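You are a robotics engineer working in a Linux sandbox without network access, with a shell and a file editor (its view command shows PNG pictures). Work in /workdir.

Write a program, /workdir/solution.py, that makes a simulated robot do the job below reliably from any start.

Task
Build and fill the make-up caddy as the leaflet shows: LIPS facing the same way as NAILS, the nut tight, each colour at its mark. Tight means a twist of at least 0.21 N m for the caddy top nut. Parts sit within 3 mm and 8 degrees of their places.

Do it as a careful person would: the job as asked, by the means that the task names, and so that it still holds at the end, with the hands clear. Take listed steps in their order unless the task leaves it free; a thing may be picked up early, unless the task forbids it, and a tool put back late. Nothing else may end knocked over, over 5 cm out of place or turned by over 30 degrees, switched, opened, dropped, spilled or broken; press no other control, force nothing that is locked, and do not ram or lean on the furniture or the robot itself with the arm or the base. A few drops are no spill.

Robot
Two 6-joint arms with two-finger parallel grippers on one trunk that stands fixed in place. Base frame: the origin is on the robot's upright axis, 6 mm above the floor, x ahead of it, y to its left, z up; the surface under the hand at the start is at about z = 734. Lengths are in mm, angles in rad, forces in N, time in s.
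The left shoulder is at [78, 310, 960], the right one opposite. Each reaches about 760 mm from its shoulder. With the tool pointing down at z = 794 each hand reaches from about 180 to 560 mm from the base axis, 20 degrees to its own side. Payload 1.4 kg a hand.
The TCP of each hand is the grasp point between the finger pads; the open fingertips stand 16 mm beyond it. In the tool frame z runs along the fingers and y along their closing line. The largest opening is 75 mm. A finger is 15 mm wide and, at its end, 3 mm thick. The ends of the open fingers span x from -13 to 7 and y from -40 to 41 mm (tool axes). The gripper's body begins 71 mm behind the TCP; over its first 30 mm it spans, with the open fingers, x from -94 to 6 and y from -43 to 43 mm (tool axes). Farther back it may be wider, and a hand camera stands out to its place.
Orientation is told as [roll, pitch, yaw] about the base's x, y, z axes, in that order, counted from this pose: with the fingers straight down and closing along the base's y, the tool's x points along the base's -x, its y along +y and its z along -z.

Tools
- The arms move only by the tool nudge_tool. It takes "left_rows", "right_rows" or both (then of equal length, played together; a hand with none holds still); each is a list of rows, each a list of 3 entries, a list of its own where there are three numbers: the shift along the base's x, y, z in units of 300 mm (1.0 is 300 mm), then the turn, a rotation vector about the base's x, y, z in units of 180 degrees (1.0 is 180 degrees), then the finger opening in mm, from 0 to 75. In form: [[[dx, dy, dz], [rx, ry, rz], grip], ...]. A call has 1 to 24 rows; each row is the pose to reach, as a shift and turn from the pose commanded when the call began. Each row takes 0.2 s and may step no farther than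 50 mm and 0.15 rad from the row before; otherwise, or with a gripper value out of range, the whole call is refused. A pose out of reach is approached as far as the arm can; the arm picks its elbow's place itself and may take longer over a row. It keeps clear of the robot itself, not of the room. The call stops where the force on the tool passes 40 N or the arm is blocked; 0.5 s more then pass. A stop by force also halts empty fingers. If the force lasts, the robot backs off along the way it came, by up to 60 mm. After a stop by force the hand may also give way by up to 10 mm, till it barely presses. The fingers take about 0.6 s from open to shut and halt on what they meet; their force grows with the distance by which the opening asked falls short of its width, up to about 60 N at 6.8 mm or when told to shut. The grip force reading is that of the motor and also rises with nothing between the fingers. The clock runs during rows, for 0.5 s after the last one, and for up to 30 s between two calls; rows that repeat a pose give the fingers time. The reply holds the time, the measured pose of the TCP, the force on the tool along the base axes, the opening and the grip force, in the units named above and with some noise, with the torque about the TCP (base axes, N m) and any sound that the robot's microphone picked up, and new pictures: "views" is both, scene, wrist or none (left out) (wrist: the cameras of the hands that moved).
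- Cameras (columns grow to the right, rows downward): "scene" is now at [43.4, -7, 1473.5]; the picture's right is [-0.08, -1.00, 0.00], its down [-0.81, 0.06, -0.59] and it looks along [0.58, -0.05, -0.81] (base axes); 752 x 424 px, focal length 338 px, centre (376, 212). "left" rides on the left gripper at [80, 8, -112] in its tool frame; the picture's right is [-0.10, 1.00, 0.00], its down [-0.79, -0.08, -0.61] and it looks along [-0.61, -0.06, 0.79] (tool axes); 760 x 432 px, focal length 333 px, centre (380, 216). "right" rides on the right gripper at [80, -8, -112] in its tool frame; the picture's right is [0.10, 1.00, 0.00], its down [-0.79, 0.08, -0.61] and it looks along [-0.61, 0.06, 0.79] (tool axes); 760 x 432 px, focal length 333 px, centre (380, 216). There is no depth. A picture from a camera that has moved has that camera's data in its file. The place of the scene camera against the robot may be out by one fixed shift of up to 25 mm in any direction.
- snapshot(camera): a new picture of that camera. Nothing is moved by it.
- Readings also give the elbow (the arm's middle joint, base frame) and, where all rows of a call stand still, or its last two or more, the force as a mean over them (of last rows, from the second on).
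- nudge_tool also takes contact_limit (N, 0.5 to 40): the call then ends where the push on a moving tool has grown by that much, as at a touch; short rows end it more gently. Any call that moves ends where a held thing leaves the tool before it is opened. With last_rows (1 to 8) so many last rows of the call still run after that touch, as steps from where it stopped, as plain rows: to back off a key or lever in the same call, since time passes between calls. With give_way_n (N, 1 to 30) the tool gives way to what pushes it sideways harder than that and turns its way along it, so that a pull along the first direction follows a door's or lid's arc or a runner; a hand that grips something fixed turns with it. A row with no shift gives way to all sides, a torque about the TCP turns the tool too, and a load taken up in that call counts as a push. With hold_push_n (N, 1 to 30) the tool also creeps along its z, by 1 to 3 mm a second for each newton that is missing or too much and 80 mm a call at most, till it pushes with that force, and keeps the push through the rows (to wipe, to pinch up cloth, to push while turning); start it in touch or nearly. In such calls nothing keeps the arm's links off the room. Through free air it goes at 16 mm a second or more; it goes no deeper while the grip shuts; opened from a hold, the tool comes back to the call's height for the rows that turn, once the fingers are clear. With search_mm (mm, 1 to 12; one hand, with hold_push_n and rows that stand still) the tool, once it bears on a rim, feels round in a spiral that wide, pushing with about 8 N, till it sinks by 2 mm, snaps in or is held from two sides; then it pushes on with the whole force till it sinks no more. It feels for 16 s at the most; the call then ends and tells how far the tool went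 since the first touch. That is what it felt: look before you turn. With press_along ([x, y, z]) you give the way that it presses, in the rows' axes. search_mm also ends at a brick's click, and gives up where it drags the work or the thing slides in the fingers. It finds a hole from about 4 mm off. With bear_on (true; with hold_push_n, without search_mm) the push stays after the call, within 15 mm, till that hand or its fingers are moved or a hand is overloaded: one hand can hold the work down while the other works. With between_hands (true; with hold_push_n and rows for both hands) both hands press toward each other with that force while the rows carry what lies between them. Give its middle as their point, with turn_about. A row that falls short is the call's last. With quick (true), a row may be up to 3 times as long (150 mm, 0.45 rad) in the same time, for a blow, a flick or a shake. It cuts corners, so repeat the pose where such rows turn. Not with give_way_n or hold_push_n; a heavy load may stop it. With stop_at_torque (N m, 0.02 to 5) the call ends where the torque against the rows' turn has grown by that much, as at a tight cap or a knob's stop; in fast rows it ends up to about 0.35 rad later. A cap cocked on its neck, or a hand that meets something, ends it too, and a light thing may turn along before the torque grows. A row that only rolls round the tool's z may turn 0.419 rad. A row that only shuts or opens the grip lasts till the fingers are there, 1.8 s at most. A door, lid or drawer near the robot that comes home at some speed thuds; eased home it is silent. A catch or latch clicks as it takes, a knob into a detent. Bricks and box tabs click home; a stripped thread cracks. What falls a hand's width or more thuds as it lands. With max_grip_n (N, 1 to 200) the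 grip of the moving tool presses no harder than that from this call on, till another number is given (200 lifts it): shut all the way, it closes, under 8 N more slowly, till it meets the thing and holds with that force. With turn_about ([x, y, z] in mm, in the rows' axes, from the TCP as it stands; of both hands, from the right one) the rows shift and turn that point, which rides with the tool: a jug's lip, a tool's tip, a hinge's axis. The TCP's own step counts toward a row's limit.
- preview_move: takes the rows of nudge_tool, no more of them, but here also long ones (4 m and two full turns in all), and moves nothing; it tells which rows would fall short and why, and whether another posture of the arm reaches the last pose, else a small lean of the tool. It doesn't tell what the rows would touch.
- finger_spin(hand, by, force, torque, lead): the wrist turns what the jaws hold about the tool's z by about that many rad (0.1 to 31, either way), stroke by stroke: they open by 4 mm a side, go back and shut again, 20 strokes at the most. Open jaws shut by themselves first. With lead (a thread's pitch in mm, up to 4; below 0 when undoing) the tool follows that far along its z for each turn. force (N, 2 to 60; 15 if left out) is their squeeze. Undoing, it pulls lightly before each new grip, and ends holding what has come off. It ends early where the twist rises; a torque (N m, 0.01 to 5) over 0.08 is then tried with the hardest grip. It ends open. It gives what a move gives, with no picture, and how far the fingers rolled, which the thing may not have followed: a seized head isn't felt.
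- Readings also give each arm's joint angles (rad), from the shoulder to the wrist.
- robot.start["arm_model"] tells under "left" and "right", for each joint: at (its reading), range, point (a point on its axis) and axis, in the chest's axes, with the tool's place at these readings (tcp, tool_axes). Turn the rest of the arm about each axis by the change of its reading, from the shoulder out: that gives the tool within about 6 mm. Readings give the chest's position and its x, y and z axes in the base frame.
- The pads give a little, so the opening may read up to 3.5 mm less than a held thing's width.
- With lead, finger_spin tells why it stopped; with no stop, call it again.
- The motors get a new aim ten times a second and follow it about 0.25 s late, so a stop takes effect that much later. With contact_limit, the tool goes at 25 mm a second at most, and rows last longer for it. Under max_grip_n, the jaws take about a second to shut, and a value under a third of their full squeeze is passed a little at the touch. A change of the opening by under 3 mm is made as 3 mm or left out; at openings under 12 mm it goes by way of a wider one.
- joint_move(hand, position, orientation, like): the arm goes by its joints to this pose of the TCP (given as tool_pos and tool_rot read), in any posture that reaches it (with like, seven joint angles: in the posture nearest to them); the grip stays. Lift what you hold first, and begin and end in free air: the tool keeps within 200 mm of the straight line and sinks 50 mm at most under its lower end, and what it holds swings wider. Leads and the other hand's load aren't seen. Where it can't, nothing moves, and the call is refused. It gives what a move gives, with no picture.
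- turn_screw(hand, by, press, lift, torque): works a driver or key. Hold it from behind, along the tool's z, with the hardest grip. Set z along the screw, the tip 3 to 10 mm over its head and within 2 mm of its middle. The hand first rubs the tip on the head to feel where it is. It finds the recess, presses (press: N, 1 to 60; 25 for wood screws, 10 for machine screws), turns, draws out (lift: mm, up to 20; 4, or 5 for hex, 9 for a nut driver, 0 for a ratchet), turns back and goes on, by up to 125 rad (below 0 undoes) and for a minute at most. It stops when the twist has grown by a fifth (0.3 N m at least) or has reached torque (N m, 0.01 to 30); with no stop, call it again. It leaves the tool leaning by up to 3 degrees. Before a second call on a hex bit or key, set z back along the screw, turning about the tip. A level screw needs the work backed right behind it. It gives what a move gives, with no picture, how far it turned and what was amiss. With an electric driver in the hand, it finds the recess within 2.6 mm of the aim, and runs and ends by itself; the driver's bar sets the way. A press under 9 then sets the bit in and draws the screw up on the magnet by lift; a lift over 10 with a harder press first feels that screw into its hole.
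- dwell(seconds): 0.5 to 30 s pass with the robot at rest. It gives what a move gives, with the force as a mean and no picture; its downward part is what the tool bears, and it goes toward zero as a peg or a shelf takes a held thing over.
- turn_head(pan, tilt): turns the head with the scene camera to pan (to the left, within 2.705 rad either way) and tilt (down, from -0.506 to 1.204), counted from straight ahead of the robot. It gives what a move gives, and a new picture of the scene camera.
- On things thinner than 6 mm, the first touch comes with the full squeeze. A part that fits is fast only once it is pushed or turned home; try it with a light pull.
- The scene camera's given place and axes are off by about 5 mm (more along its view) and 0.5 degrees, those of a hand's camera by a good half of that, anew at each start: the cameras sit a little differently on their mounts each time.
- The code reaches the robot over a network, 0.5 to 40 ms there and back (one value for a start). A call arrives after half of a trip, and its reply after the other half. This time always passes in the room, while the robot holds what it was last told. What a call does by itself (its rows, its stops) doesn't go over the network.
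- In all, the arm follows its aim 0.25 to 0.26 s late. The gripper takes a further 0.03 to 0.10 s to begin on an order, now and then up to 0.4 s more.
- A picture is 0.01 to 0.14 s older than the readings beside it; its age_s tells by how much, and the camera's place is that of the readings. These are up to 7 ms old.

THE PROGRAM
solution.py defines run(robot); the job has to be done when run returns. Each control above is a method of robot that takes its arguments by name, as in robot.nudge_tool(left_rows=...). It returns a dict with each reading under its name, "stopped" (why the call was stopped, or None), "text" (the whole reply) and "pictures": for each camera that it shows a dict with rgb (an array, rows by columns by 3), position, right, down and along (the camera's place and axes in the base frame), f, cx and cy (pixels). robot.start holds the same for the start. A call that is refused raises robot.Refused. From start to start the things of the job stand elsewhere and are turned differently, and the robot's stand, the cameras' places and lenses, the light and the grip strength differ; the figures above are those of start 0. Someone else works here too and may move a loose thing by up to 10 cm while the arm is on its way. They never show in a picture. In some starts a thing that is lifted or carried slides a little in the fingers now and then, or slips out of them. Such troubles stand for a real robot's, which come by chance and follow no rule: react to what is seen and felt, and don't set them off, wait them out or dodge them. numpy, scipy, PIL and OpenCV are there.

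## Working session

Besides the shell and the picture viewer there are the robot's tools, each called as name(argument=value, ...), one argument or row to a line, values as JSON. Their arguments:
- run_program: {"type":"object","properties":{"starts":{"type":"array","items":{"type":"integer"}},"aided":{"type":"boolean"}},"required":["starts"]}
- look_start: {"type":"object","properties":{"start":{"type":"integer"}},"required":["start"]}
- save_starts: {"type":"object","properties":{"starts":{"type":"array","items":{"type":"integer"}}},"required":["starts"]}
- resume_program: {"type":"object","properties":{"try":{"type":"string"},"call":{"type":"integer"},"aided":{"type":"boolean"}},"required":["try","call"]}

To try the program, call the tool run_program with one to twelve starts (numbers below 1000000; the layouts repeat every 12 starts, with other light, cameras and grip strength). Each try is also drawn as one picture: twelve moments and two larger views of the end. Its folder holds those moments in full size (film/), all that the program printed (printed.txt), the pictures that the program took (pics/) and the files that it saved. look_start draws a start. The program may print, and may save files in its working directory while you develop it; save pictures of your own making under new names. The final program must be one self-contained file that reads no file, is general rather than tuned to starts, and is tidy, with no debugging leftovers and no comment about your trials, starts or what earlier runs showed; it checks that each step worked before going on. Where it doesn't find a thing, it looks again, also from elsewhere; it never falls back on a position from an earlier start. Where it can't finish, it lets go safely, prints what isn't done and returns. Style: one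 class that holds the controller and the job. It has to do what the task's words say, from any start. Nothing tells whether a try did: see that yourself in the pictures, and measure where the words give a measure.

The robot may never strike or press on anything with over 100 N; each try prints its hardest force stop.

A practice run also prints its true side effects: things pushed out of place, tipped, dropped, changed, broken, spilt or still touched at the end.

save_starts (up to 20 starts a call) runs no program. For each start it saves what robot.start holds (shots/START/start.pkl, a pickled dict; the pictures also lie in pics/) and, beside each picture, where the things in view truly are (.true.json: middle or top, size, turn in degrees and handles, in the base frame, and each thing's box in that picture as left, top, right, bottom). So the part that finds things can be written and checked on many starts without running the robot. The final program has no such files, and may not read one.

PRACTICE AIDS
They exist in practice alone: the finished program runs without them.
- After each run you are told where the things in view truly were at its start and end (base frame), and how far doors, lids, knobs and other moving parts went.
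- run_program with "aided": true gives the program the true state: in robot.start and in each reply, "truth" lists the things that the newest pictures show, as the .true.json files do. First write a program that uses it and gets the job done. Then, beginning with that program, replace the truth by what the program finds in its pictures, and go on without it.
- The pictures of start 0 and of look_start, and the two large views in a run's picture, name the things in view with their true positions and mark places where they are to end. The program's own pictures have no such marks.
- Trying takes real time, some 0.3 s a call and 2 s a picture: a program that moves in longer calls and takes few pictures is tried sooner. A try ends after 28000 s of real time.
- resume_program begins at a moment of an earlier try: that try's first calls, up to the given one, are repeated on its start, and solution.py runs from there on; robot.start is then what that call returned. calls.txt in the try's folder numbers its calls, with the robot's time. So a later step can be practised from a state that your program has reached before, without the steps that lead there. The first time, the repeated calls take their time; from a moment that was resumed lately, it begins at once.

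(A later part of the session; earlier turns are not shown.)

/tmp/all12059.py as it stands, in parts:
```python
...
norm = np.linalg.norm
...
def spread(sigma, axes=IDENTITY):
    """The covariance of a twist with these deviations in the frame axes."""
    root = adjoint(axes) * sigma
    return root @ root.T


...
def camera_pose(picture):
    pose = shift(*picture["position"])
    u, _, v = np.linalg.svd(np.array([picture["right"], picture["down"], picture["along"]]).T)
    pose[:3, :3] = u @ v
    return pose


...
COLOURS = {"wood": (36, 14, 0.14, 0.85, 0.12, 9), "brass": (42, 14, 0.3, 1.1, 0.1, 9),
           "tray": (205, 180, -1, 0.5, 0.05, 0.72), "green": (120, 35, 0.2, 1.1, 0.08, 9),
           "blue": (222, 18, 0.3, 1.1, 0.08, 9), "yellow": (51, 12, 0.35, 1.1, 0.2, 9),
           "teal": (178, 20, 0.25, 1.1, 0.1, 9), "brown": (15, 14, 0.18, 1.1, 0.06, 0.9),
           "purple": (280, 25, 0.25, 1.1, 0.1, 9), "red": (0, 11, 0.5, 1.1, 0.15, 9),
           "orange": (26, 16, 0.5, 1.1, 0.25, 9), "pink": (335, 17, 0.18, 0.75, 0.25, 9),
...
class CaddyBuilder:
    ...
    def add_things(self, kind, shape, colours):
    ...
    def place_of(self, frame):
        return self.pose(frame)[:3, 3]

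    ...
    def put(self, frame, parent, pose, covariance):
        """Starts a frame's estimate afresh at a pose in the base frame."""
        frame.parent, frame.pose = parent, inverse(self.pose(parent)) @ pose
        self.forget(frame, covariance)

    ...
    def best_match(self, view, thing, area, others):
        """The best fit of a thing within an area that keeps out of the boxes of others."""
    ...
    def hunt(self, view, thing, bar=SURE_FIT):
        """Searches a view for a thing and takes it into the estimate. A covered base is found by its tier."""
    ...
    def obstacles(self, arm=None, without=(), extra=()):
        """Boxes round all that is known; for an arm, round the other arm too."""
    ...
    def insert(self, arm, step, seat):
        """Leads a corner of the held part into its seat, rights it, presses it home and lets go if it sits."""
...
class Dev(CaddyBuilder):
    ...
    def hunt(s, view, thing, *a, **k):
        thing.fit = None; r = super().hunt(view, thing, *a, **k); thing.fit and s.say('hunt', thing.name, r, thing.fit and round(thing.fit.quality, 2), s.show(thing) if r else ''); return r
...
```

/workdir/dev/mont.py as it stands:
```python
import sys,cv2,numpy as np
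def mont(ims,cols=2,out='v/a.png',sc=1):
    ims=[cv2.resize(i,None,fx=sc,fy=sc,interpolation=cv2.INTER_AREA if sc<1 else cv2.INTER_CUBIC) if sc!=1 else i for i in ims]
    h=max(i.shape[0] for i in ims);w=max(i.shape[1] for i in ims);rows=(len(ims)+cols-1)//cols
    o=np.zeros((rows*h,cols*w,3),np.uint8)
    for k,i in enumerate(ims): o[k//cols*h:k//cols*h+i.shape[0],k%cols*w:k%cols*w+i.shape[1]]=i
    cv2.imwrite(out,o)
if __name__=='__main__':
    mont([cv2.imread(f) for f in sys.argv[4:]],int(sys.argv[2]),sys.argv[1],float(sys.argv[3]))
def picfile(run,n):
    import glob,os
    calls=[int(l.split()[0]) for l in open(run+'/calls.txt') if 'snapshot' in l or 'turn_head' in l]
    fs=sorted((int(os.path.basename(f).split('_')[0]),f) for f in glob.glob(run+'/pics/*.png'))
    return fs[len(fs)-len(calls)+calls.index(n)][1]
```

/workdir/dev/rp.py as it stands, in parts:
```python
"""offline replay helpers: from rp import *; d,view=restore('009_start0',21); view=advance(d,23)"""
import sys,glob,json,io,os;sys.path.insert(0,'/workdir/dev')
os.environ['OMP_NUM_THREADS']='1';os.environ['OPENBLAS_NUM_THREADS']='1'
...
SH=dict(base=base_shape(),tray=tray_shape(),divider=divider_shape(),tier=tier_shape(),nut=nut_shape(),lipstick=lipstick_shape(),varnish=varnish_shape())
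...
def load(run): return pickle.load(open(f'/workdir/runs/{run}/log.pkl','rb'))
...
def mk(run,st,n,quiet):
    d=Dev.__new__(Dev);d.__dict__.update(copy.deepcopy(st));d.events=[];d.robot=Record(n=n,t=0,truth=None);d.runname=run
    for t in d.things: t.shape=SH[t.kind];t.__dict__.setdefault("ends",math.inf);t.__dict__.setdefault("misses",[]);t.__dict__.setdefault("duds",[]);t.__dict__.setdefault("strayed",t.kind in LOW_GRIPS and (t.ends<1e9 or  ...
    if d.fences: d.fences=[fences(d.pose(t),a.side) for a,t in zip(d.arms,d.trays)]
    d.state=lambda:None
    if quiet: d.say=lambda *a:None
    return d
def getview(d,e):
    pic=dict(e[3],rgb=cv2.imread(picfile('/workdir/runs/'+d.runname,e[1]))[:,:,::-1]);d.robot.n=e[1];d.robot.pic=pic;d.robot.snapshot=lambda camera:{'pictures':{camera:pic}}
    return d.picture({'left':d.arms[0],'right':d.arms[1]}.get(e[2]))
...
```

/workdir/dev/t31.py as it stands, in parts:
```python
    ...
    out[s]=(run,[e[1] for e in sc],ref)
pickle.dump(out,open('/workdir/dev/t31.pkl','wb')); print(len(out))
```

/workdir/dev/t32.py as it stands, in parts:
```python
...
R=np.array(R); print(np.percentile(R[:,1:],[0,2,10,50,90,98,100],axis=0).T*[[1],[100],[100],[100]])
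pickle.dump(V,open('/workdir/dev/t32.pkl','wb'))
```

```bash
cd /workdir; cat > dev/t33.py <<'E'
import sys; sys.path.insert(0,'/workdir/dev')
from rp import *
C=pickle.load(open('/workdir/dev/t31.pkl','rb')); V=pickle.load(open('/workdir/dev/t32.pkl','rb'))
COLOURS['tray']=eval(sys.argv[1]); R=[]
for s,L in V.items():
  for e,run in L:
    d=mk(run,L[0][0][4],e[1],True); d.put(d.scene,None,camera_pose(e[3]),spread([12,12,14,.01,.01,.01])); v=getview(d,e)
    d.hunt(v,d.base,.74); q=[]
    for t in d.trays:
        t.area=d.place_of(d.base),470; d.hunt(v,t,.6); q.append(t.fit.quality if t.fit else 0)
    ref=C[s][2] or C[s-12][2]
    err=max(min(norm(d.place_of(t)[:2]-P[:2,3]) for k,P in ref[1:]) for t in d.trays)
    x,=d.add_things('tray',SH['tray'],['tray']); m=d.best_match(v,x,t.area,d.obstacles(without=d.trays))
    R.append((s,e[1],100*d.base.fit.quality,100*min(q),err,100*(m.fit.quality if m else 0),max(norm(d.place_of(t)-d.place_of(d.base)) for t in d.trays)))
R=np.array(R).round(); print(sys.argv[1],len(R),'base min',R[:,2].min(),'phantom',np.sort(R[:,5])[-4:],'dist',R[R[:,4]<60,6].max()); print(R[np.argsort(R[:,3]-(R[:,4]>60)*100)[:6]].astype(int).tolist())
E
(python3 dev/t33.py '(205,180,-1,.5,.05,.72)' > /tmp/a.txt & python3 dev/t33.py '(205,180,-1,.5,.05,.8)' > /tmp/b.txt; wait); cat /tmp/a.txt /tmp/b.txt
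```

```text
(205,180,-1,.5,.05,.72) 75 base min 95.0 phantom [59. 61. 61. 63.] dist 372.0
[[77, 10, 98, -66, 617, -66, 470], [43, 4, 99, 57, 580, 57, 552], [77, 8, 99, 63, 30, 52, 301], [97, 8, 98, 75, 38, 52, 290], [97, 10, 99, 78, 39, 50, 290], [97, 4, 99, 79, 39, 59, 290]]
(205,180,-1,.5,.05,.8) 75 base min 95.0 phantom [65. 65. 72. 87.] dist 372.0
[[77, 8, 99, 64, 343, 87, 402], [36, 4, 98, 67, 31, 51, 313], [88, 4, 97, 81, 1, 47, 302], [77, 12, 99, 82, 4, 43, 301], [77, 10, 98, 83, 3, 43, 300], [77, 6, 99, 84, 4, 42, 300]]
```

```bash
cd /workdir; wc dev/src/*.py; cat dev/b.sh
```

```text
   218   1231   8522 dev/src/p1.py
   284   2243  15570 dev/src/p2.py
   303   2040  16721 dev/src/p3.py
   590   3721  32907 dev/src/p4.py
   197   1361  11831 dev/src/p5.py
   208   1303  11222 dev/src/p6.py
    95    592   5243 dev/src/p7.py
    79    473   4439 dev/src/p8.py
   233   1328  12128 dev/src/p9.py
    94    814   6762 dev/src/wrap.py
  2301  15106 125345 total
#!/bin/bash
# b.sh [final]
cd /workdir; cat dev/src/p[0-9].py > dev/core.py; if [ "$1" = final ]; then cp dev/core.py solution.py; else cat dev/core.py dev/src/wrap.py $@ > solution.py; fi; python3 -m py_compile solution.py
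```

```bash
cd /workdir; cat dev/src/p2.py dev/src/p5.py
```

```text
# ---------------------------------------------------------------- the things
# Each has its origin in the middle of its foot. NAILS and LIPS face -y; a divider's low end is +x.

BASE_TOP, POST_TOP, STUD_TOP = 22.2, 106.5, 123.4
TIER_TOP, TRAY_FLOOR, RAIL_TOP, NUT_GRIP = 17.7, 5.5, 18.0, 22.0
SLOT_FLOOR, VARNISH_FLOOR, TIER_SEAT, NUT_SEAT, LIPSTICK_FLOOR = 9.0, 9.2, 93.8, 111.3, 4.8
BITING_TWIST, TIGHT_TWIST, FULL_TWIST = 0.11, 0.32, 0.39  # N m on the nut as read, with the wrist's friction
# How a part enters its seat, corner first: the seat's depth, and along its x and y the corner's
# place, how far short of the walls it comes down, its dip in degrees and the push toward the walls.
ENTRIES = {"divider": (BASE_TOP - SLOT_FLOOR, (36, 3), (4.5, 1), (5, 0), (2, 1.5)),
           "varnish": (BASE_TOP - VARNISH_FLOOR, (15, 15), (3.5, 3.5), (7, 7), (1.8, 1.8)),
           "lipstick": (TIER_TOP - LIPSTICK_FLOOR, (10, 10), (2.5, 2.5), (8, 8), (1.8, 1.8)),
           "tier": (STUD_TOP - TIER_SEAT, (0, 0), (0, 0), (0, 0), (0, 0)),
           "nut": (STUD_TOP - NUT_SEAT, (0, 0), (0, 0), (0, 0), (0, 0))}
# How a fallen part is gripped: its width, the openings to come with, the places of the fingertips
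# along its z, how far they reach past its middle, and a cost that is high if it must be set down again.
LOW_GRIPS = {"divider": [(72, (75,), (28,), (1.0, -0.5, -2), 20)],
             "varnish": [(15.5, (42,), (55,), (9.5, 7.5, 4), 0), (30, (46, 39), (29, 16), (3, -3, -8), 20)],
             "lipstick": [(20, (36, 28), (55, 37, 19), (6, 3, -3), 0)],
             "nut": [(27.5, (44, 36), (15, 10), (9, 6.5), 20)]}
FLAT_ALONG = {"divider": Y, "tier": Z}
VARNISH_POCKETS = {"green": (70, 68), "blue": (-70, 68), "yellow": (70, -68), "teal": (-70, -68)}
LIPSTICK_POCKETS = {"brown": (40, 29), "purple": (0, 29), "red": (-40, 29),
                    "orange": (40, -29), "pink": (0, -29), "beige": (-40, -29)}
# Hue and its tolerance in degrees, then the ranges of saturation and of brightness (table = 1).
COLOURS = {"wood": (36, 14, 0.14, 0.85, 0.12, 9), "brass": (42, 14, 0.3, 1.1, 0.1, 9),
           "tray": (205, 180, -1, 0.5, 0.05, 0.72), "green": (120, 35, 0.2, 1.1, 0.08, 9),
           "blue": (222, 18, 0.3, 1.1, 0.08, 9), "yellow": (51, 12, 0.35, 1.1, 0.2, 9),
           "teal": (178, 20, 0.25, 1.1, 0.1, 9), "brown": (15, 14, 0.18, 1.1, 0.06, 0.9),
           "purple": (280, 25, 0.25, 1.1, 0.1, 9), "red": (0, 11, 0.5, 1.1, 0.15, 9),
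           "orange": (26, 16, 0.5, 1.1, 0.25, 9), "pink": (335, 17, 0.18, 0.75, 0.25, 9),
           "beige": (29, 16, 0.1, 0.55, 0.3, 9)}
# Hue, saturation and brightness of the lipsticks' sides, which tell the similar ones apart.
LIPSTICK_TINTS = {"brown": (12, 0.62, 0.2), "purple": (276, 0.58, 0.41), "red": (0, 0.74, 0.55),
                  "orange": (18, 0.79, 0.62), "pink": (343, 0.46, 0.75), "beige": (25, 0.4, 0.7)}
MARK_TINTS = dict(LIPSTICK_TINTS, green=(112, 0.5, 0.6), blue=(223, 0.6, 0.7), yellow=(50, 0.7, 0.9),
                  teal=(181, 0.6, 0.7))


def rectangle(width, depth, x=0.0, y=0.0):
    return np.array([[1, 1], [-1, 1], [-1, -1], [1, -1]]) * [width / 2, depth / 2] + [x, y]


def ring(radius, x=0.0, y=0.0, corners=16):
    angles = np.arange(corners) * 2 * math.pi / corners
    return np.c_[x + radius * np.cos(angles), y + radius * np.sin(angles)]


def rounded(width, depth, radius):
    centres = rectangle(width - 2 * radius, depth - 2 * radius)
    return np.vstack([np.roll(ring(radius, *c), -4 * k, 0)[:5] for k, c in enumerate(centres)])


def level(polygon, z):
    return np.c_[polygon, np.full(len(polygon), z)]


def solid(low, high, bevel=0.0, foot=1.0, painted=3):
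    """A convex body between two polygons, grown by bevel.

    foot weighs the lower polygon's edges; painted counts which of sides, top and foot have the thing's colour.
    """
    low_next, high_next = np.roll(low, -1, 0), np.roll(high, -1, 0)
    sides, up = unit(np.cross(low_next - low, high - low)), unit(high.mean(0) - low.mean(0))
    edges, skin = [], []
    for i, side in enumerate(sides):
        edges += [(low[i], high[i], sides[i - 1], side, bevel, 1.0),
                  (high[i], high_next[i], up, side, bevel, 1.0),
                  (low[i], low_next[i], -up, side, bevel, foot)]
        for a, b in product((0.25, 0.75), (0.2, 0.5, 0.8)) if len(low) < 6 else [(0.5, 0.3 + i % 2 * 0.4)]:
            below, above = low[i] + a * (low_next[i] - low[i]), high[i] + a * (high_next[i] - high[i])
            skin += [np.r_[below + b * (above - below) + bevel * side, side],
                     np.r_[above + b * (high.mean(0) - above) + bevel * up, up],
                     np.r_[below + b * (low.mean(0) - below) - bevel * up, -up]][:painted]
    normals, corners = np.vstack([sides, up, -up]), np.vstack([low, high])
    offsets = (normals * np.vstack([low, high[0], low[0]])).sum(1) + bevel
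    body = Record(normals=normals, offsets=offsets, centre=corners.mean(0),
                  radius=norm(corners - corners.mean(0), axis=1).max() + 2 * bevel)
    return edges, skin, [body]


def prism(polygon, bottom, top, **options):
    return solid(level(polygon, bottom), level(polygon, top), **options)


def drawing(polygon, z, weight=1.0, normal=UP):
    """A closed line on a level face."""
    points = level(polygon, z)
    return [(a, b, normal, normal, 0.0, weight) for a, b in zip(points, np.roll(points, -1, 0))], [], []


def edge_samples(edges, step):
    rows = []
    for a, b, first, second, bevel, weight in edges:
        count = max(1, int(norm(b - a) / step)) if weight else 0
        rows += [np.r_[a + (b - a) * (i + 0.5) / count, (b - a) / count, first, second, bevel, weight]
                 for i in range(count)]
    rows = np.array(rows, np.float32)
    cosine = (rows[:, 6:9] * rows[:, 9:12]).sum(1)
    return Record(points=rows[:, :3], along=rows[:, 3:6], first=rows[:, 6:9], second=rows[:, 9:12],
                  bevel=rows[:, 12:13], weight=rows[:, 13], sharp=(cosine < 0.85) | (cosine > 0.9999))


def make_shape(pieces, step, boxes=(), turns=1, spots=()):
    """boxes (x, y, width, depth, bottom, top) bound it; its outline repeats turns times round z."""
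    edges, skin, bodies = (sum((piece[k] for piece in pieces), []) for k in range(3))
    fine, skin = edge_samples(edges, step), np.reshape(skin, (-1, 6))
    for body in bodies:
        skin = skin[((skin[:, :3] + 3 * skin[:, 3:]) @ body.normals.T - body.offsets).max(1) > 1]
    low, high = (fine.points - fine.bevel).min(0), (fine.points + fine.bevel).max(0)
    boxes = np.array([(x, y, (a + b) / 2, w / 2, d / 2, (b - a) / 2) for x, y, w, d, a, b in boxes])
    return Record(fine=fine, coarse=edge_samples(edges, 3.5 * step), skin=skin,
                  bodies=bodies, boxes=boxes, turns=turns, spots=spots, size=float(norm(high - low)),
                  centre=bodies[0].centre if bodies else (low + high) / 2)


def base_shape():
    spots = [(colour, (np.sign(x) * 33.63, np.sign(y) * 73.5, BASE_TOP))
             for colour, (x, y) in VARNISH_POCKETS.items()]
    pieces = [prism(rounded(210, 200, 11.8), 2.6, BASE_TOP, foot=0.3),
              prism(rectangle(8.2, 8.2), BASE_TOP, POST_TOP - 1.9, bevel=1.9, foot=0, painted=0),
              prism(ring(3.85, corners=12), POST_TOP, STUD_TOP, foot=0, painted=0)]
    pieces += [drawing(rectangle(31.29, 31.29, *at), BASE_TOP) for at in VARNISH_POCKETS.values()]
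    pieces += [drawing(ring(8, *at[:2], corners=12), BASE_TOP, 0.5) for _, at in spots]
    for at in (50, -50):
        pieces += [drawing(rectangle(72.8, 6.55, x=at), BASE_TOP), drawing(rectangle(6.55, 72.8, y=at), BASE_TOP)]
    return make_shape(pieces, 5, [(0, 0, 210, 200, 0, BASE_TOP), (0, 0, 12, 12, 0, STUD_TOP)], 2, spots)


def tier_shape():
    spots = [(colour, (x, np.sign(y) * 44.7, TIER_TOP)) for colour, (x, y) in LIPSTICK_POCKETS.items()]
    pieces = [prism(rounded(120.7, 100.5, 8.5), 0.33, TIER_TOP, foot=0.5),
              drawing(rectangle(12.23, 12.23), TIER_TOP)]
    pieces += [drawing(rectangle(20.67, 20.67, *at), TIER_TOP) for at in LIPSTICK_POCKETS.values()]
    pieces += [drawing(rectangle(21.5, 5.7, *at[:2]), TIER_TOP, 0.2) for _, at in spots]
    return make_shape(pieces, 3.3, [(0, 0, 120, 100, 0, 18)], 2, spots)


def divider_shape():
    face = np.array([[-35, 0, 1], [35, 0, 1], [35, 0, 39.27], [-3.1, 0, 83.7], [-35, 0, 83.7]])
    steps = [(-17, 0, 38, 6, 0, 85), (7, 0, 10, 6, 0, 76), (18, 0, 12, 6, 0, 64), (30, 0, 12, 6, 0, 50)]
    return make_shape([solid(face + [0, 2.22, 0], face - [0, 2.22, 0], bevel=0.97)], 2.5, steps)


def varnish_shape():
    return make_shape([prism(rectangle(23.6, 23.6), 3.2, 37.2, bevel=3.2),
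                       solid(level(ring(8.25), 42), level(ring(7), 74.07), foot=0.5, painted=0)],
                      2.2, [(0, 0, 30, 30, 0, 41), (0, 0, 15, 15, 0, 74)], 4)


def lipstick_shape():
    band = [(*apply(side, np.array([[10.1, -8, z], [10.1, 8, z]])), side[:3, X], side[:3, X], 0.0, 0.6)
            for side in (turn(Z, k * QUARTER) for k in range(4)) for z in (26.5, 30.5)]
    return make_shape([prism(rectangle(16.6, 16.6), 1.7, 72.5, bevel=1.7, foot=0.7, painted=1), (band, [], [])],
                      2.2, [(0, 0, 20, 20, 0, 74.2)], 4)


def nut_shape():
    return make_shape([prism(ring(13.2, corners=24), 6, 25.4, bevel=0.56, foot=0.5),
                       drawing(ring(4.3, corners=12), 1.3, 2.5, -UP)], 2.5, [(0, 0, 27, 27, 0, 26)], 24)


def tray_shape(width=229, depth=270):
    boxes = [(0, 0, width, depth, 0, TRAY_FLOOR)]
    for sign in (1, -1):
        boxes += [(sign * (width / 2 - 4), 0, 8, depth, 0, 16), (0, sign * (depth / 2 - 4), width, 8, 0, 16)]
    edges, skin, _ = prism(rounded(width, depth, 14), 5, 16)
    shape = make_shape([(edges, [point for point in skin if point[5] > 0.9], [])], 6, boxes, 2)
    shape.bodies = [prism(rectangle(w, d, x, y), bottom, top)[2][0] for x, y, w, d, bottom, top in boxes[1:]]
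    return shape


def finger_shape(gap, camera_y):
    """The edges of the fingers that the hand's camera sees."""
    front = np.array([[6.54, 3.45, 12], [6.62, 5, 3], [6.48, 6.5, -5], [6.86, 7.61, -12], [6.86, 10.59, -19],
                      [6.9, 14.32, -28], [6.95, 17.63, -36], [6.88, 21.06, -44]])
    back = np.array([[-9.5, 0, 10], [-18.31, 0.08, 0], [-29.51, 0.94, -12], [-40.42, 1.68, -24],
                     [-50.21, 2.18, -36]])
    tip = np.array([[7, 0.2, 15.05], [7, 2.2, 15.05]])
    edges = []
    for sign in (1, -1):
        for line, weight in ((front, 1), (tip, 3), (back, gap / 2 - sign * camera_y > 8)):
            line = (line + [0, gap / 2, 0]) * [1, sign, 1]
            edges += [(a, b, -UP, -UP, 0.0, weight) for a, b in zip(line, line[1:])]
    shape = make_shape([(edges, [], [])], 2.5)
    shape.coarse = shape.fine
    return shape


def entry_pose(kind, signs, height, back=0.0, dip=0.0):
    """A part's pose over its seat, by shares set back from the corner with these signs and dipped to it."""
    corner, margin, angles = np.array(ENTRIES[kind][1:4]) * signs
    dipped = turn_about(np.r_[corner, 0], dip * DEG * np.array([-angles[Y], angles[X], 0]))
    return shift(*-back * margin, height) @ dipped


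def resting(shape, attitude):
    """An attitude of a shape, raised so that it rests on z = 0."""
    lowest = shape.boxes[:, :3] @ attitude[Z, :3] - shape.boxes[:, 3:] @ np.abs(attitude[Z, :3])
    return shift(z=-lowest.min()) @ attitude


def lying(kind):
    """The attitudes of a part that lies on a side, its top toward +x."""
    sides = {"divider": (1, 3)}.get(kind, range(4)) if kind in LOW_GRIPS else ()
    return [turn(Y, QUARTER) @ turn(Z, k * QUARTER) for k in sides]


def attitudes(kind):
    """The attitudes in which a thing can come to rest and which look different."""
    if kind == "divider":
        return [IDENTITY, *lying(kind), turn(Y, -QUARTER)]
    return [IDENTITY, *lying(kind)[:1]] + [DOWN] * (kind in ("lipstick", "nut"))


def has_fallen(pose):
    return tilt_of(pose) > 35 * DEG


def is_snug(grasp):
    return grasp.width > 70


@lru_cache(maxsize=None)
def low_grasps(kind):
    """The ways to hold a part with the very fingertips, so that it can be taken while it lies or is upside down."""
    tip, ways = np.array([[7, 0, 15.5], [-4, 0, 16]]), []
    bottle = gather_boxes([(IDENTITY, varnish_shape().boxes[:1])])
    for width, openings, places, depths, cost in LOW_GRIPS[kind]:
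        tilts = np.arange(-48, 53, 4) * DEG
        for side, place, depth, yaw, tilt in product(lying(kind), places, depths, (0, math.pi), tilts):
            corners = apply(pointing((0, 0, 0), yaw, tilt), tip)
            pose = inverse(side) @ pointing((place - corners[:, X].mean(), 0, -depth - corners[:, Z].min()), yaw, tilt)
            if width > 16 or box_distance(bottle, pose, hand_balls(1, 15)) > 4:
                extra = (depths[0] - depth) / 1.5 + (places[0] - place) / 10 + abs(tilt_of(pose @ DOWN) / DEG - 56) / 15
                ways += [Record(pose=pose, width=width, opening=opening, cost=cost + extra + 3 * rank)
                         for rank, opening in enumerate(openings)]
    if kind == "nut":
        ways += [Record(pose=shift(z=30) @ DOWN @ way.pose, width=way.width, opening=40, cost=22 + way.cost)
                 for way in grasps(kind)]
    return ways


def tier_grasps():
    """The tier is wider than the hand opens, so the fingertips go into its pockets and grip what is between."""
    walls = [(0, 0, 0, 37.4, 0)]
    for a in (1, -1):
        walls += [(0, 29 * a, 90, 59.4, 0.7), (40 * a, 0, 0, 37.4, 3)]
        for b in (1, -1):
            walls += [(40 * a, 44.8 * b, 0, 10.9, 5), (55.3 * a, 29 * b, 90, 10.0, 5)]
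    ways = []
    for (x, y, along, width, cost), yaw, tilt in product(walls, (0, 180), range(0, 61, 5)):
        depth = np.interp(tilt, [0, 30, 45, 60], [7.5, 9.5, 9.5, 7])
        tip = pointing((depth * math.tan(tilt * DEG) - 8.3, 0, TIER_TOP - depth), 0, tilt * DEG)
        ways.append(Record(pose=shift(x, y) @ turn(Z, (along + yaw) * DEG) @ tip @ shift(-7, 0, -15.5),
                           width=width, opening=width + 14, cost=cost + abs(tilt - 15) / 20))
    return ways


@lru_cache(maxsize=None)
def grasps(kind):
    """The ways to hold a thing: the tool's pose in its frame, the width, the opening to come with, a cost."""
    quarters = range(0, 360, 90)
    if kind == "base":
        table = [((0, 0, z), yaw, tilt, 12, 40, (z - 55) / 25 + abs(tilt - 15) / 40)
                 for z, yaw, tilt in product((55, 75, 104, 113), quarters, range(0, 61, 10))]
    elif kind == "divider":
        table = [((x, 0, z), yaw, tilt, 6.2, 24, abs(x + 12) / 20 + abs(tilt - 15) / 25)
                 for (x, z), yaw, tilt in product(((-20, 71), (-12, 70), (-4, 68), (5, 60)), (0, 180), range(0, 46, 5))]
    elif kind == "varnish":
        table = [((0, 0, 64.5), yaw, tilt, 15, 42, abs(tilt - 20) / 20)
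                 for yaw, tilt in product(range(0, 360, 10), range(10, 61, 5))]
    elif kind == "lipstick":
        table = [((0, 0, 59), yaw, tilt, 20, 40, abs(tilt - 25) / 20)
                 for yaw, tilt in product(quarters, range(10, 61, 5))]
    elif kind == "nut":
        table = [((0, 0, NUT_GRIP), yaw, tilt, 27.5, 52, tilt / 8)
                 for yaw, tilt in product(range(0, 360, 15), range(0, 41, 5))]
    else:
        return tier_grasps()
    return [Record(pose=pointing(point, yaw * DEG, tilt * DEG) @ shift(2 if kind == "nut" else 4), width=width,
                   opening=opening, cost=cost) for point, yaw, tilt, width, opening, cost in table]

    # ------------------------------------------------------------ finding

    def survey_table(self):
        """Raises the hands out of the scene camera's view, and finds the base and the trays with it."""
        large = [self.base] + self.trays
        for thing in large:
            thing.area = np.array([500.0, 0, 740]), 700
        for arm in self.arms:
            self.play(arm, self.ramp(arm, arm.command, np.r_[-arm.side * arm.rest, RAISED], 45))
        for pan, tilt in ((0, 1.0), (-0.3, 0.95), (0.3, 0.95), (0, 0.8), (0, 1.15)):
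            picture = self.robot.turn_head(pan=pan, tilt=tilt)["pictures"]["scene"]
            self.put(self.scene, None, camera_pose(picture), spread([12, 12, 14, 0.01, 0.01, 0.01]))
            view = self.picture()
            for thing in sorted(large, key=lambda thing: not thing.found):
                if not (thing.found and self.sees(view, thing)):
                    self.hunt(view, thing, 0.74)
            self.trays.sort(key=lambda tray: -self.place_of(tray)[Y])
            if all(thing.found for thing in large):
                return
        raise RuntimeError("the base or a tray was not found")

    @staticmethod
    def is_certain(thing):
        """Whether a thing was seen well twice, and which of its ends is which."""
        return thing.found and thing.sightings >= 2 and thing.ends > 12

    def search(self, arm, things):
        """Looks round the things' area, and then farther afield, till each is certain."""
        views = [(0, 0, 220, 0), (0, 0, 200, 45), (0, 0, 200, -45), (-70, 0, 170, 25), (-70, 0, 170, -25),
                 (70, 0, 170, 25), (70, 0, 170, -25), (0, 0, 170, 80), (0, 0, 170, -80), (0, 110, 220, 10),
                 (0, -110, 220, -10), (-140, 0, 220, 0), (0, 0, 260, 30), (0, 0, 260, -30)]
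        self.engage(arm)
        if not arm.held:
            self.grip(arm, 75)
        for count, (x, y, distance, yaw) in enumerate(views):
            wanted = [thing for thing in things if not self.is_certain(thing)]
            if not wanted:
                break
            for thing in wanted:
                thing.area = thing.area[0], min(thing.area[1] + 25 * (count > 2), 330)
            middle = self.place_of(things[0]) if len(things) == 1 and things[0].found else wanted[0].area[0]
            point = np.r_[middle[:2] + [x, y], self.place_of(self.table)[Z] + 40]
            if self.point_at(arm, point, distance, yaw * DEG):
                self.look(arm)
        return all(thing.found for thing in things)

    def calibrate_arm(self, arm):
        """Learns an arm's errors from looking at the base from several sides."""
        middle = self.place_of(self.base) + BASE_TOP * UP
        self.engage(arm)
        self.point_at(arm, middle, 260)
        self.calibrate_camera(arm)
        good = 0
        for distance, yaw in ((260, 0), (210, 50), (210, -50), (300, 25), (300, -25), (350, 0)):
            if good < 3 and self.point_at(arm, middle, distance, yaw * DEG):
                good += self.sees(self.picture(arm), self.base)
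        if not good:
            raise RuntimeError(f"the {arm.name} hand's camera does not find the base")

    def name_lipsticks(self):
        """Gives each lipstick the colour that suits it best beside the others."""
        tints = np.float32([[np.median(thing.tints or [np.ones(3)], axis=0) for thing in self.lipsticks]])
        seen, typical = cv2.cvtColor(tints, cv2.COLOR_RGB2HSV)[0][:, None], np.array(list(LIPSTICK_TINTS.values()))
        cost = (np.abs(wrap(seen[..., 0] - typical[:, 0], 360)) / 8 + np.abs(seen[..., 1] - typical[:, 1]) / 0.12
                + np.abs(np.log(seen[..., 2] / typical[:, 2])) / 0.35)
        for thing, column in zip(self.lipsticks, linear_sum_assignment(cost)[1]):
            thing.colour = list(LIPSTICK_TINTS)[column]
            thing.name = f"{thing.colour} lipstick"

    def survey(self):
        self.survey_table()
        loads = [self.dividers + [self.tier, self.nut], self.lipsticks + self.varnishes]
        for arm, tray in zip(self.arms, self.trays):
            self.fences.append(fences(self.pose(tray), arm.side))
            arm.rest = arm.side * max(arm.side * arm.rest, arm.side * self.heading(arm, self.place_of(tray)))
        for arm, tray, things in list(zip(self.arms, self.trays, loads))[::-1]:
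            self.calibrate_arm(arm)
            for thing in things:
                thing.area = self.place_of(tray), 200 if thing is self.tier else 160
            if not self.search(arm, things):
                raise RuntimeError("not found: " + ", ".join(thing.name for thing in things if not thing.found))
            self.put(tray, self.table, self.on_table(self.pose(tray)), spread(np.zeros(6)))
        for thing in self.things:
            thing.area = self.place_of(thing), 170
        self.name_lipsticks()

    # ------------------------------------------------------------ planning

    def effort(self, arm, pose, boxes, opening):
        """What speaks against a tool pose: joints near their ends, and little room round the hand."""
        q = None if pose is None else self.solve(arm, pose)
        if q is None or norm(pose[:2, 3] - self.other(arm).shoulder.pose[:2, 3]) < 285:
            return math.inf
        room = box_distance(boxes, pose, hand_balls(arm.side, round(opening)), 14)
        strain = np.maximum(0, 1 - np.minimum(q - JOINT_RANGE[0], JOINT_RANGE[1] - q) / 0.4)
        return 3 * strain @ strain + ((14 - room) / 6) ** 2 if room > 1.5 else math.inf

    def grasp_pose(self, arm, thing, exact, margin=0.1):
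        """The tool's pose nearest to the exact one of a grasp, and the lean between them."""
        pose = self.leaned(arm, exact, margin=margin, most=9 if thing.kind in ("divider", "tier") else 0)
        return pose, 0.0 if pose is None else norm(to_twist(inverse(exact) @ pose)[3:])

    def picks(self, thing, at=None, gone=()):
        """The ways to pick a thing up where it is (or at a pose), as (cost, arm, grasp), the best first."""
        boxes, at, ways = self.obstacles(without=[thing, *gone]), self.pose(thing) if at is None else at, []
        own = gather_boxes([(IDENTITY, thing.shape.boxes)])
        options = grasps(thing.kind) + (low_grasps(thing.kind) if has_fallen(at) and thing.kind in LOW_GRIPS else [])
        near = [arm for arm in self.arms if norm(at[:2, 3] - arm.shoulder.pose[:2, 3]) < 730]
        for arm, grasp in product(near, options):
            pose, lean = self.grasp_pose(arm, thing, at @ grasp.pose)
            cost = grasp.cost + lean / (2 * DEG) + self.effort(arm, pose, boxes, grasp.opening)
            shut = hand_balls(arm.side, round(grasp.width + 2))
            if (cost < math.inf and box_distance(own, grasp.pose, shut[shut[:, 3] > 0]) > 5
                    and box_distance(boxes, pose, shut) > 0.5):
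                cost += sum(used is arm and np.trace(inverse(hold) @ grasp.pose) > 3.8 for used, hold in thing.misses)
                ways.append((cost, arm, grasp))
        return sorted(ways, key=lambda way: way[0])

    def plan(self, picks, goals, boxes, entering=None):
        """The cheapest pick that can also be set down at one of the goals, or led into it as a kind of part."""
        best = Record(cost=math.inf)
        for cost, arm, grasp in picks:
            if cost >= best.cost:
                break
            for number, goal in enumerate(goals):
                total = cost + self.effort(arm, goal @ grasp.pose, boxes, grasp.width + 8)
                if total < best.cost and entering:
                    total += self.corners(arm, entering, goal, grasp.pose, grasp.width, boxes)[0][0]
                if total < best.cost and self.solve(arm, shift(z=35) @ goal @ grasp.pose, 0.1) is not None:
                    best = Record(cost=total, arm=arm, grasp=grasp, goal=number)
        return best

    def corners(self, arm, kind, goal, hold, width, boxes):
        """The corners of a seat that a part can be led into, as (cost, signs), the handiest first."""
        depth, ways = ENTRIES[kind][0], [(20.0, (0, 0))]
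        for signs in product((1, -1), repeat=2) if any(ENTRIES[kind][1]) else [(0, 0)]:
            cost = sum(self.effort(arm, goal @ entry_pose(kind, signs, height, back, 1) @ hold, boxes, width)
                       for height, back in ((depth - 6, 0), (depth + 32, 1)))
            ways.append((cost / 4 + 6 * (kind == "divider" and signs[X] < 0), signs))
        ways = sorted(way for way in ways if way[0] < math.inf)
        return ways[:-1] or ways

    def list_steps(self):
        """The leaflet's steps. Seats are the equally good poses of a part on its holder."""
        def step(thing, holder, seat):
            seats = [seat @ turn(Z, 2 * math.pi * k / thing.shape.turns) for k in range(thing.shape.turns)]
            return Record(thing=thing, holder=holder, seats=[seat] if thing is self.tier else seats, done=False)

        named = {thing.name: thing for thing in self.things}
        self.dividers.sort(key=lambda thing: self.place_of(thing)[X])
        return ([step(thing, self.base, turn(Z, k * QUARTER) @ shift(50, 0, SLOT_FLOOR))
                 for k, thing in zip((0, 2, 1, 3), self.dividers)]
                + [step(named[colour + " varnish"], self.base, shift(*at, VARNISH_FLOOR))
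                   for colour, at in VARNISH_POCKETS.items()]
                + [step(self.tier, self.base, shift(z=TIER_SEAT)), step(self.nut, self.base, shift(z=NUT_SEAT))]
                + [step(named[colour + " lipstick"], self.tier, shift(*at, LIPSTICK_FLOOR))
                   for colour, at in LIPSTICK_POCKETS.items()])

    def work_route(self):
        """The base's route to a place near both shoulders with room to turn, or None if it is well placed."""
        boxes = self.obstacles(without=self.riders(self.base))
        disc = np.c_[level(ring(141, corners=48), 12), np.zeros(48)]
        left, right = (arm.shoulder.pose[:2, 3] for arm in self.arms)

        def cost(place, margin=11.0):
            room = box_distance(boxes, self.pose(self.table) @ shift(*place), disc)
            return (max(norm(place - left) + 40, norm(place - right)) + 1.2 * max(0, 345 - place[X])
                    + 5 * max(0, 300 - place[X]) + 100 * max(0.0, margin - room))

        here = self.place_of(self.base)[:2]
        for place in sorted(np.array(list(product(range(270, 500, 10), range(-300, 301, 10)))), key=cost):
            if cost(here, 2.0) < cost(place) + 35:
                break
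            route = self.drag_route(place)
            if route is not None:
                return route
        return None

    def best_turn(self, steps):
        """The turn of the base that suits these steps best, the first above all."""
        now, riders, options = self.pose(self.base), self.riders(self.base), []
        parts = [step.thing for step in steps]
        picks = [self.picks(thing, gone=parts[:k]) for k, thing in enumerate(parts)]
        for angle in np.arange(-180, 180, 15) * DEG:
            pose = now @ turn(Z, angle)
            groups = [(pose @ self.relative(self.base, thing), thing.shape.boxes) for thing in riders]
            moved, costs = list(riders), []
            for step, ways in zip(steps, picks):
                holder = pose @ shift(z=TIER_SEAT if step.holder is self.tier else 0)
                moved.append(step.thing)
                boxes = self.obstacles(without=moved, extra=groups)
                way = self.plan(ways, [holder @ seat for seat in step.seats], boxes, step.thing.kind)
                costs.append(min(way.cost - ways[0][0], 9) if ways else 0)
                groups.append((holder @ step.seats[0], step.thing.shape.boxes))
            options.append((sum(costs) + costs[0] + 100 * (costs[0] > AWKWARD) + 1.5 * abs(angle), angle))
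        return min(options)[1]
```

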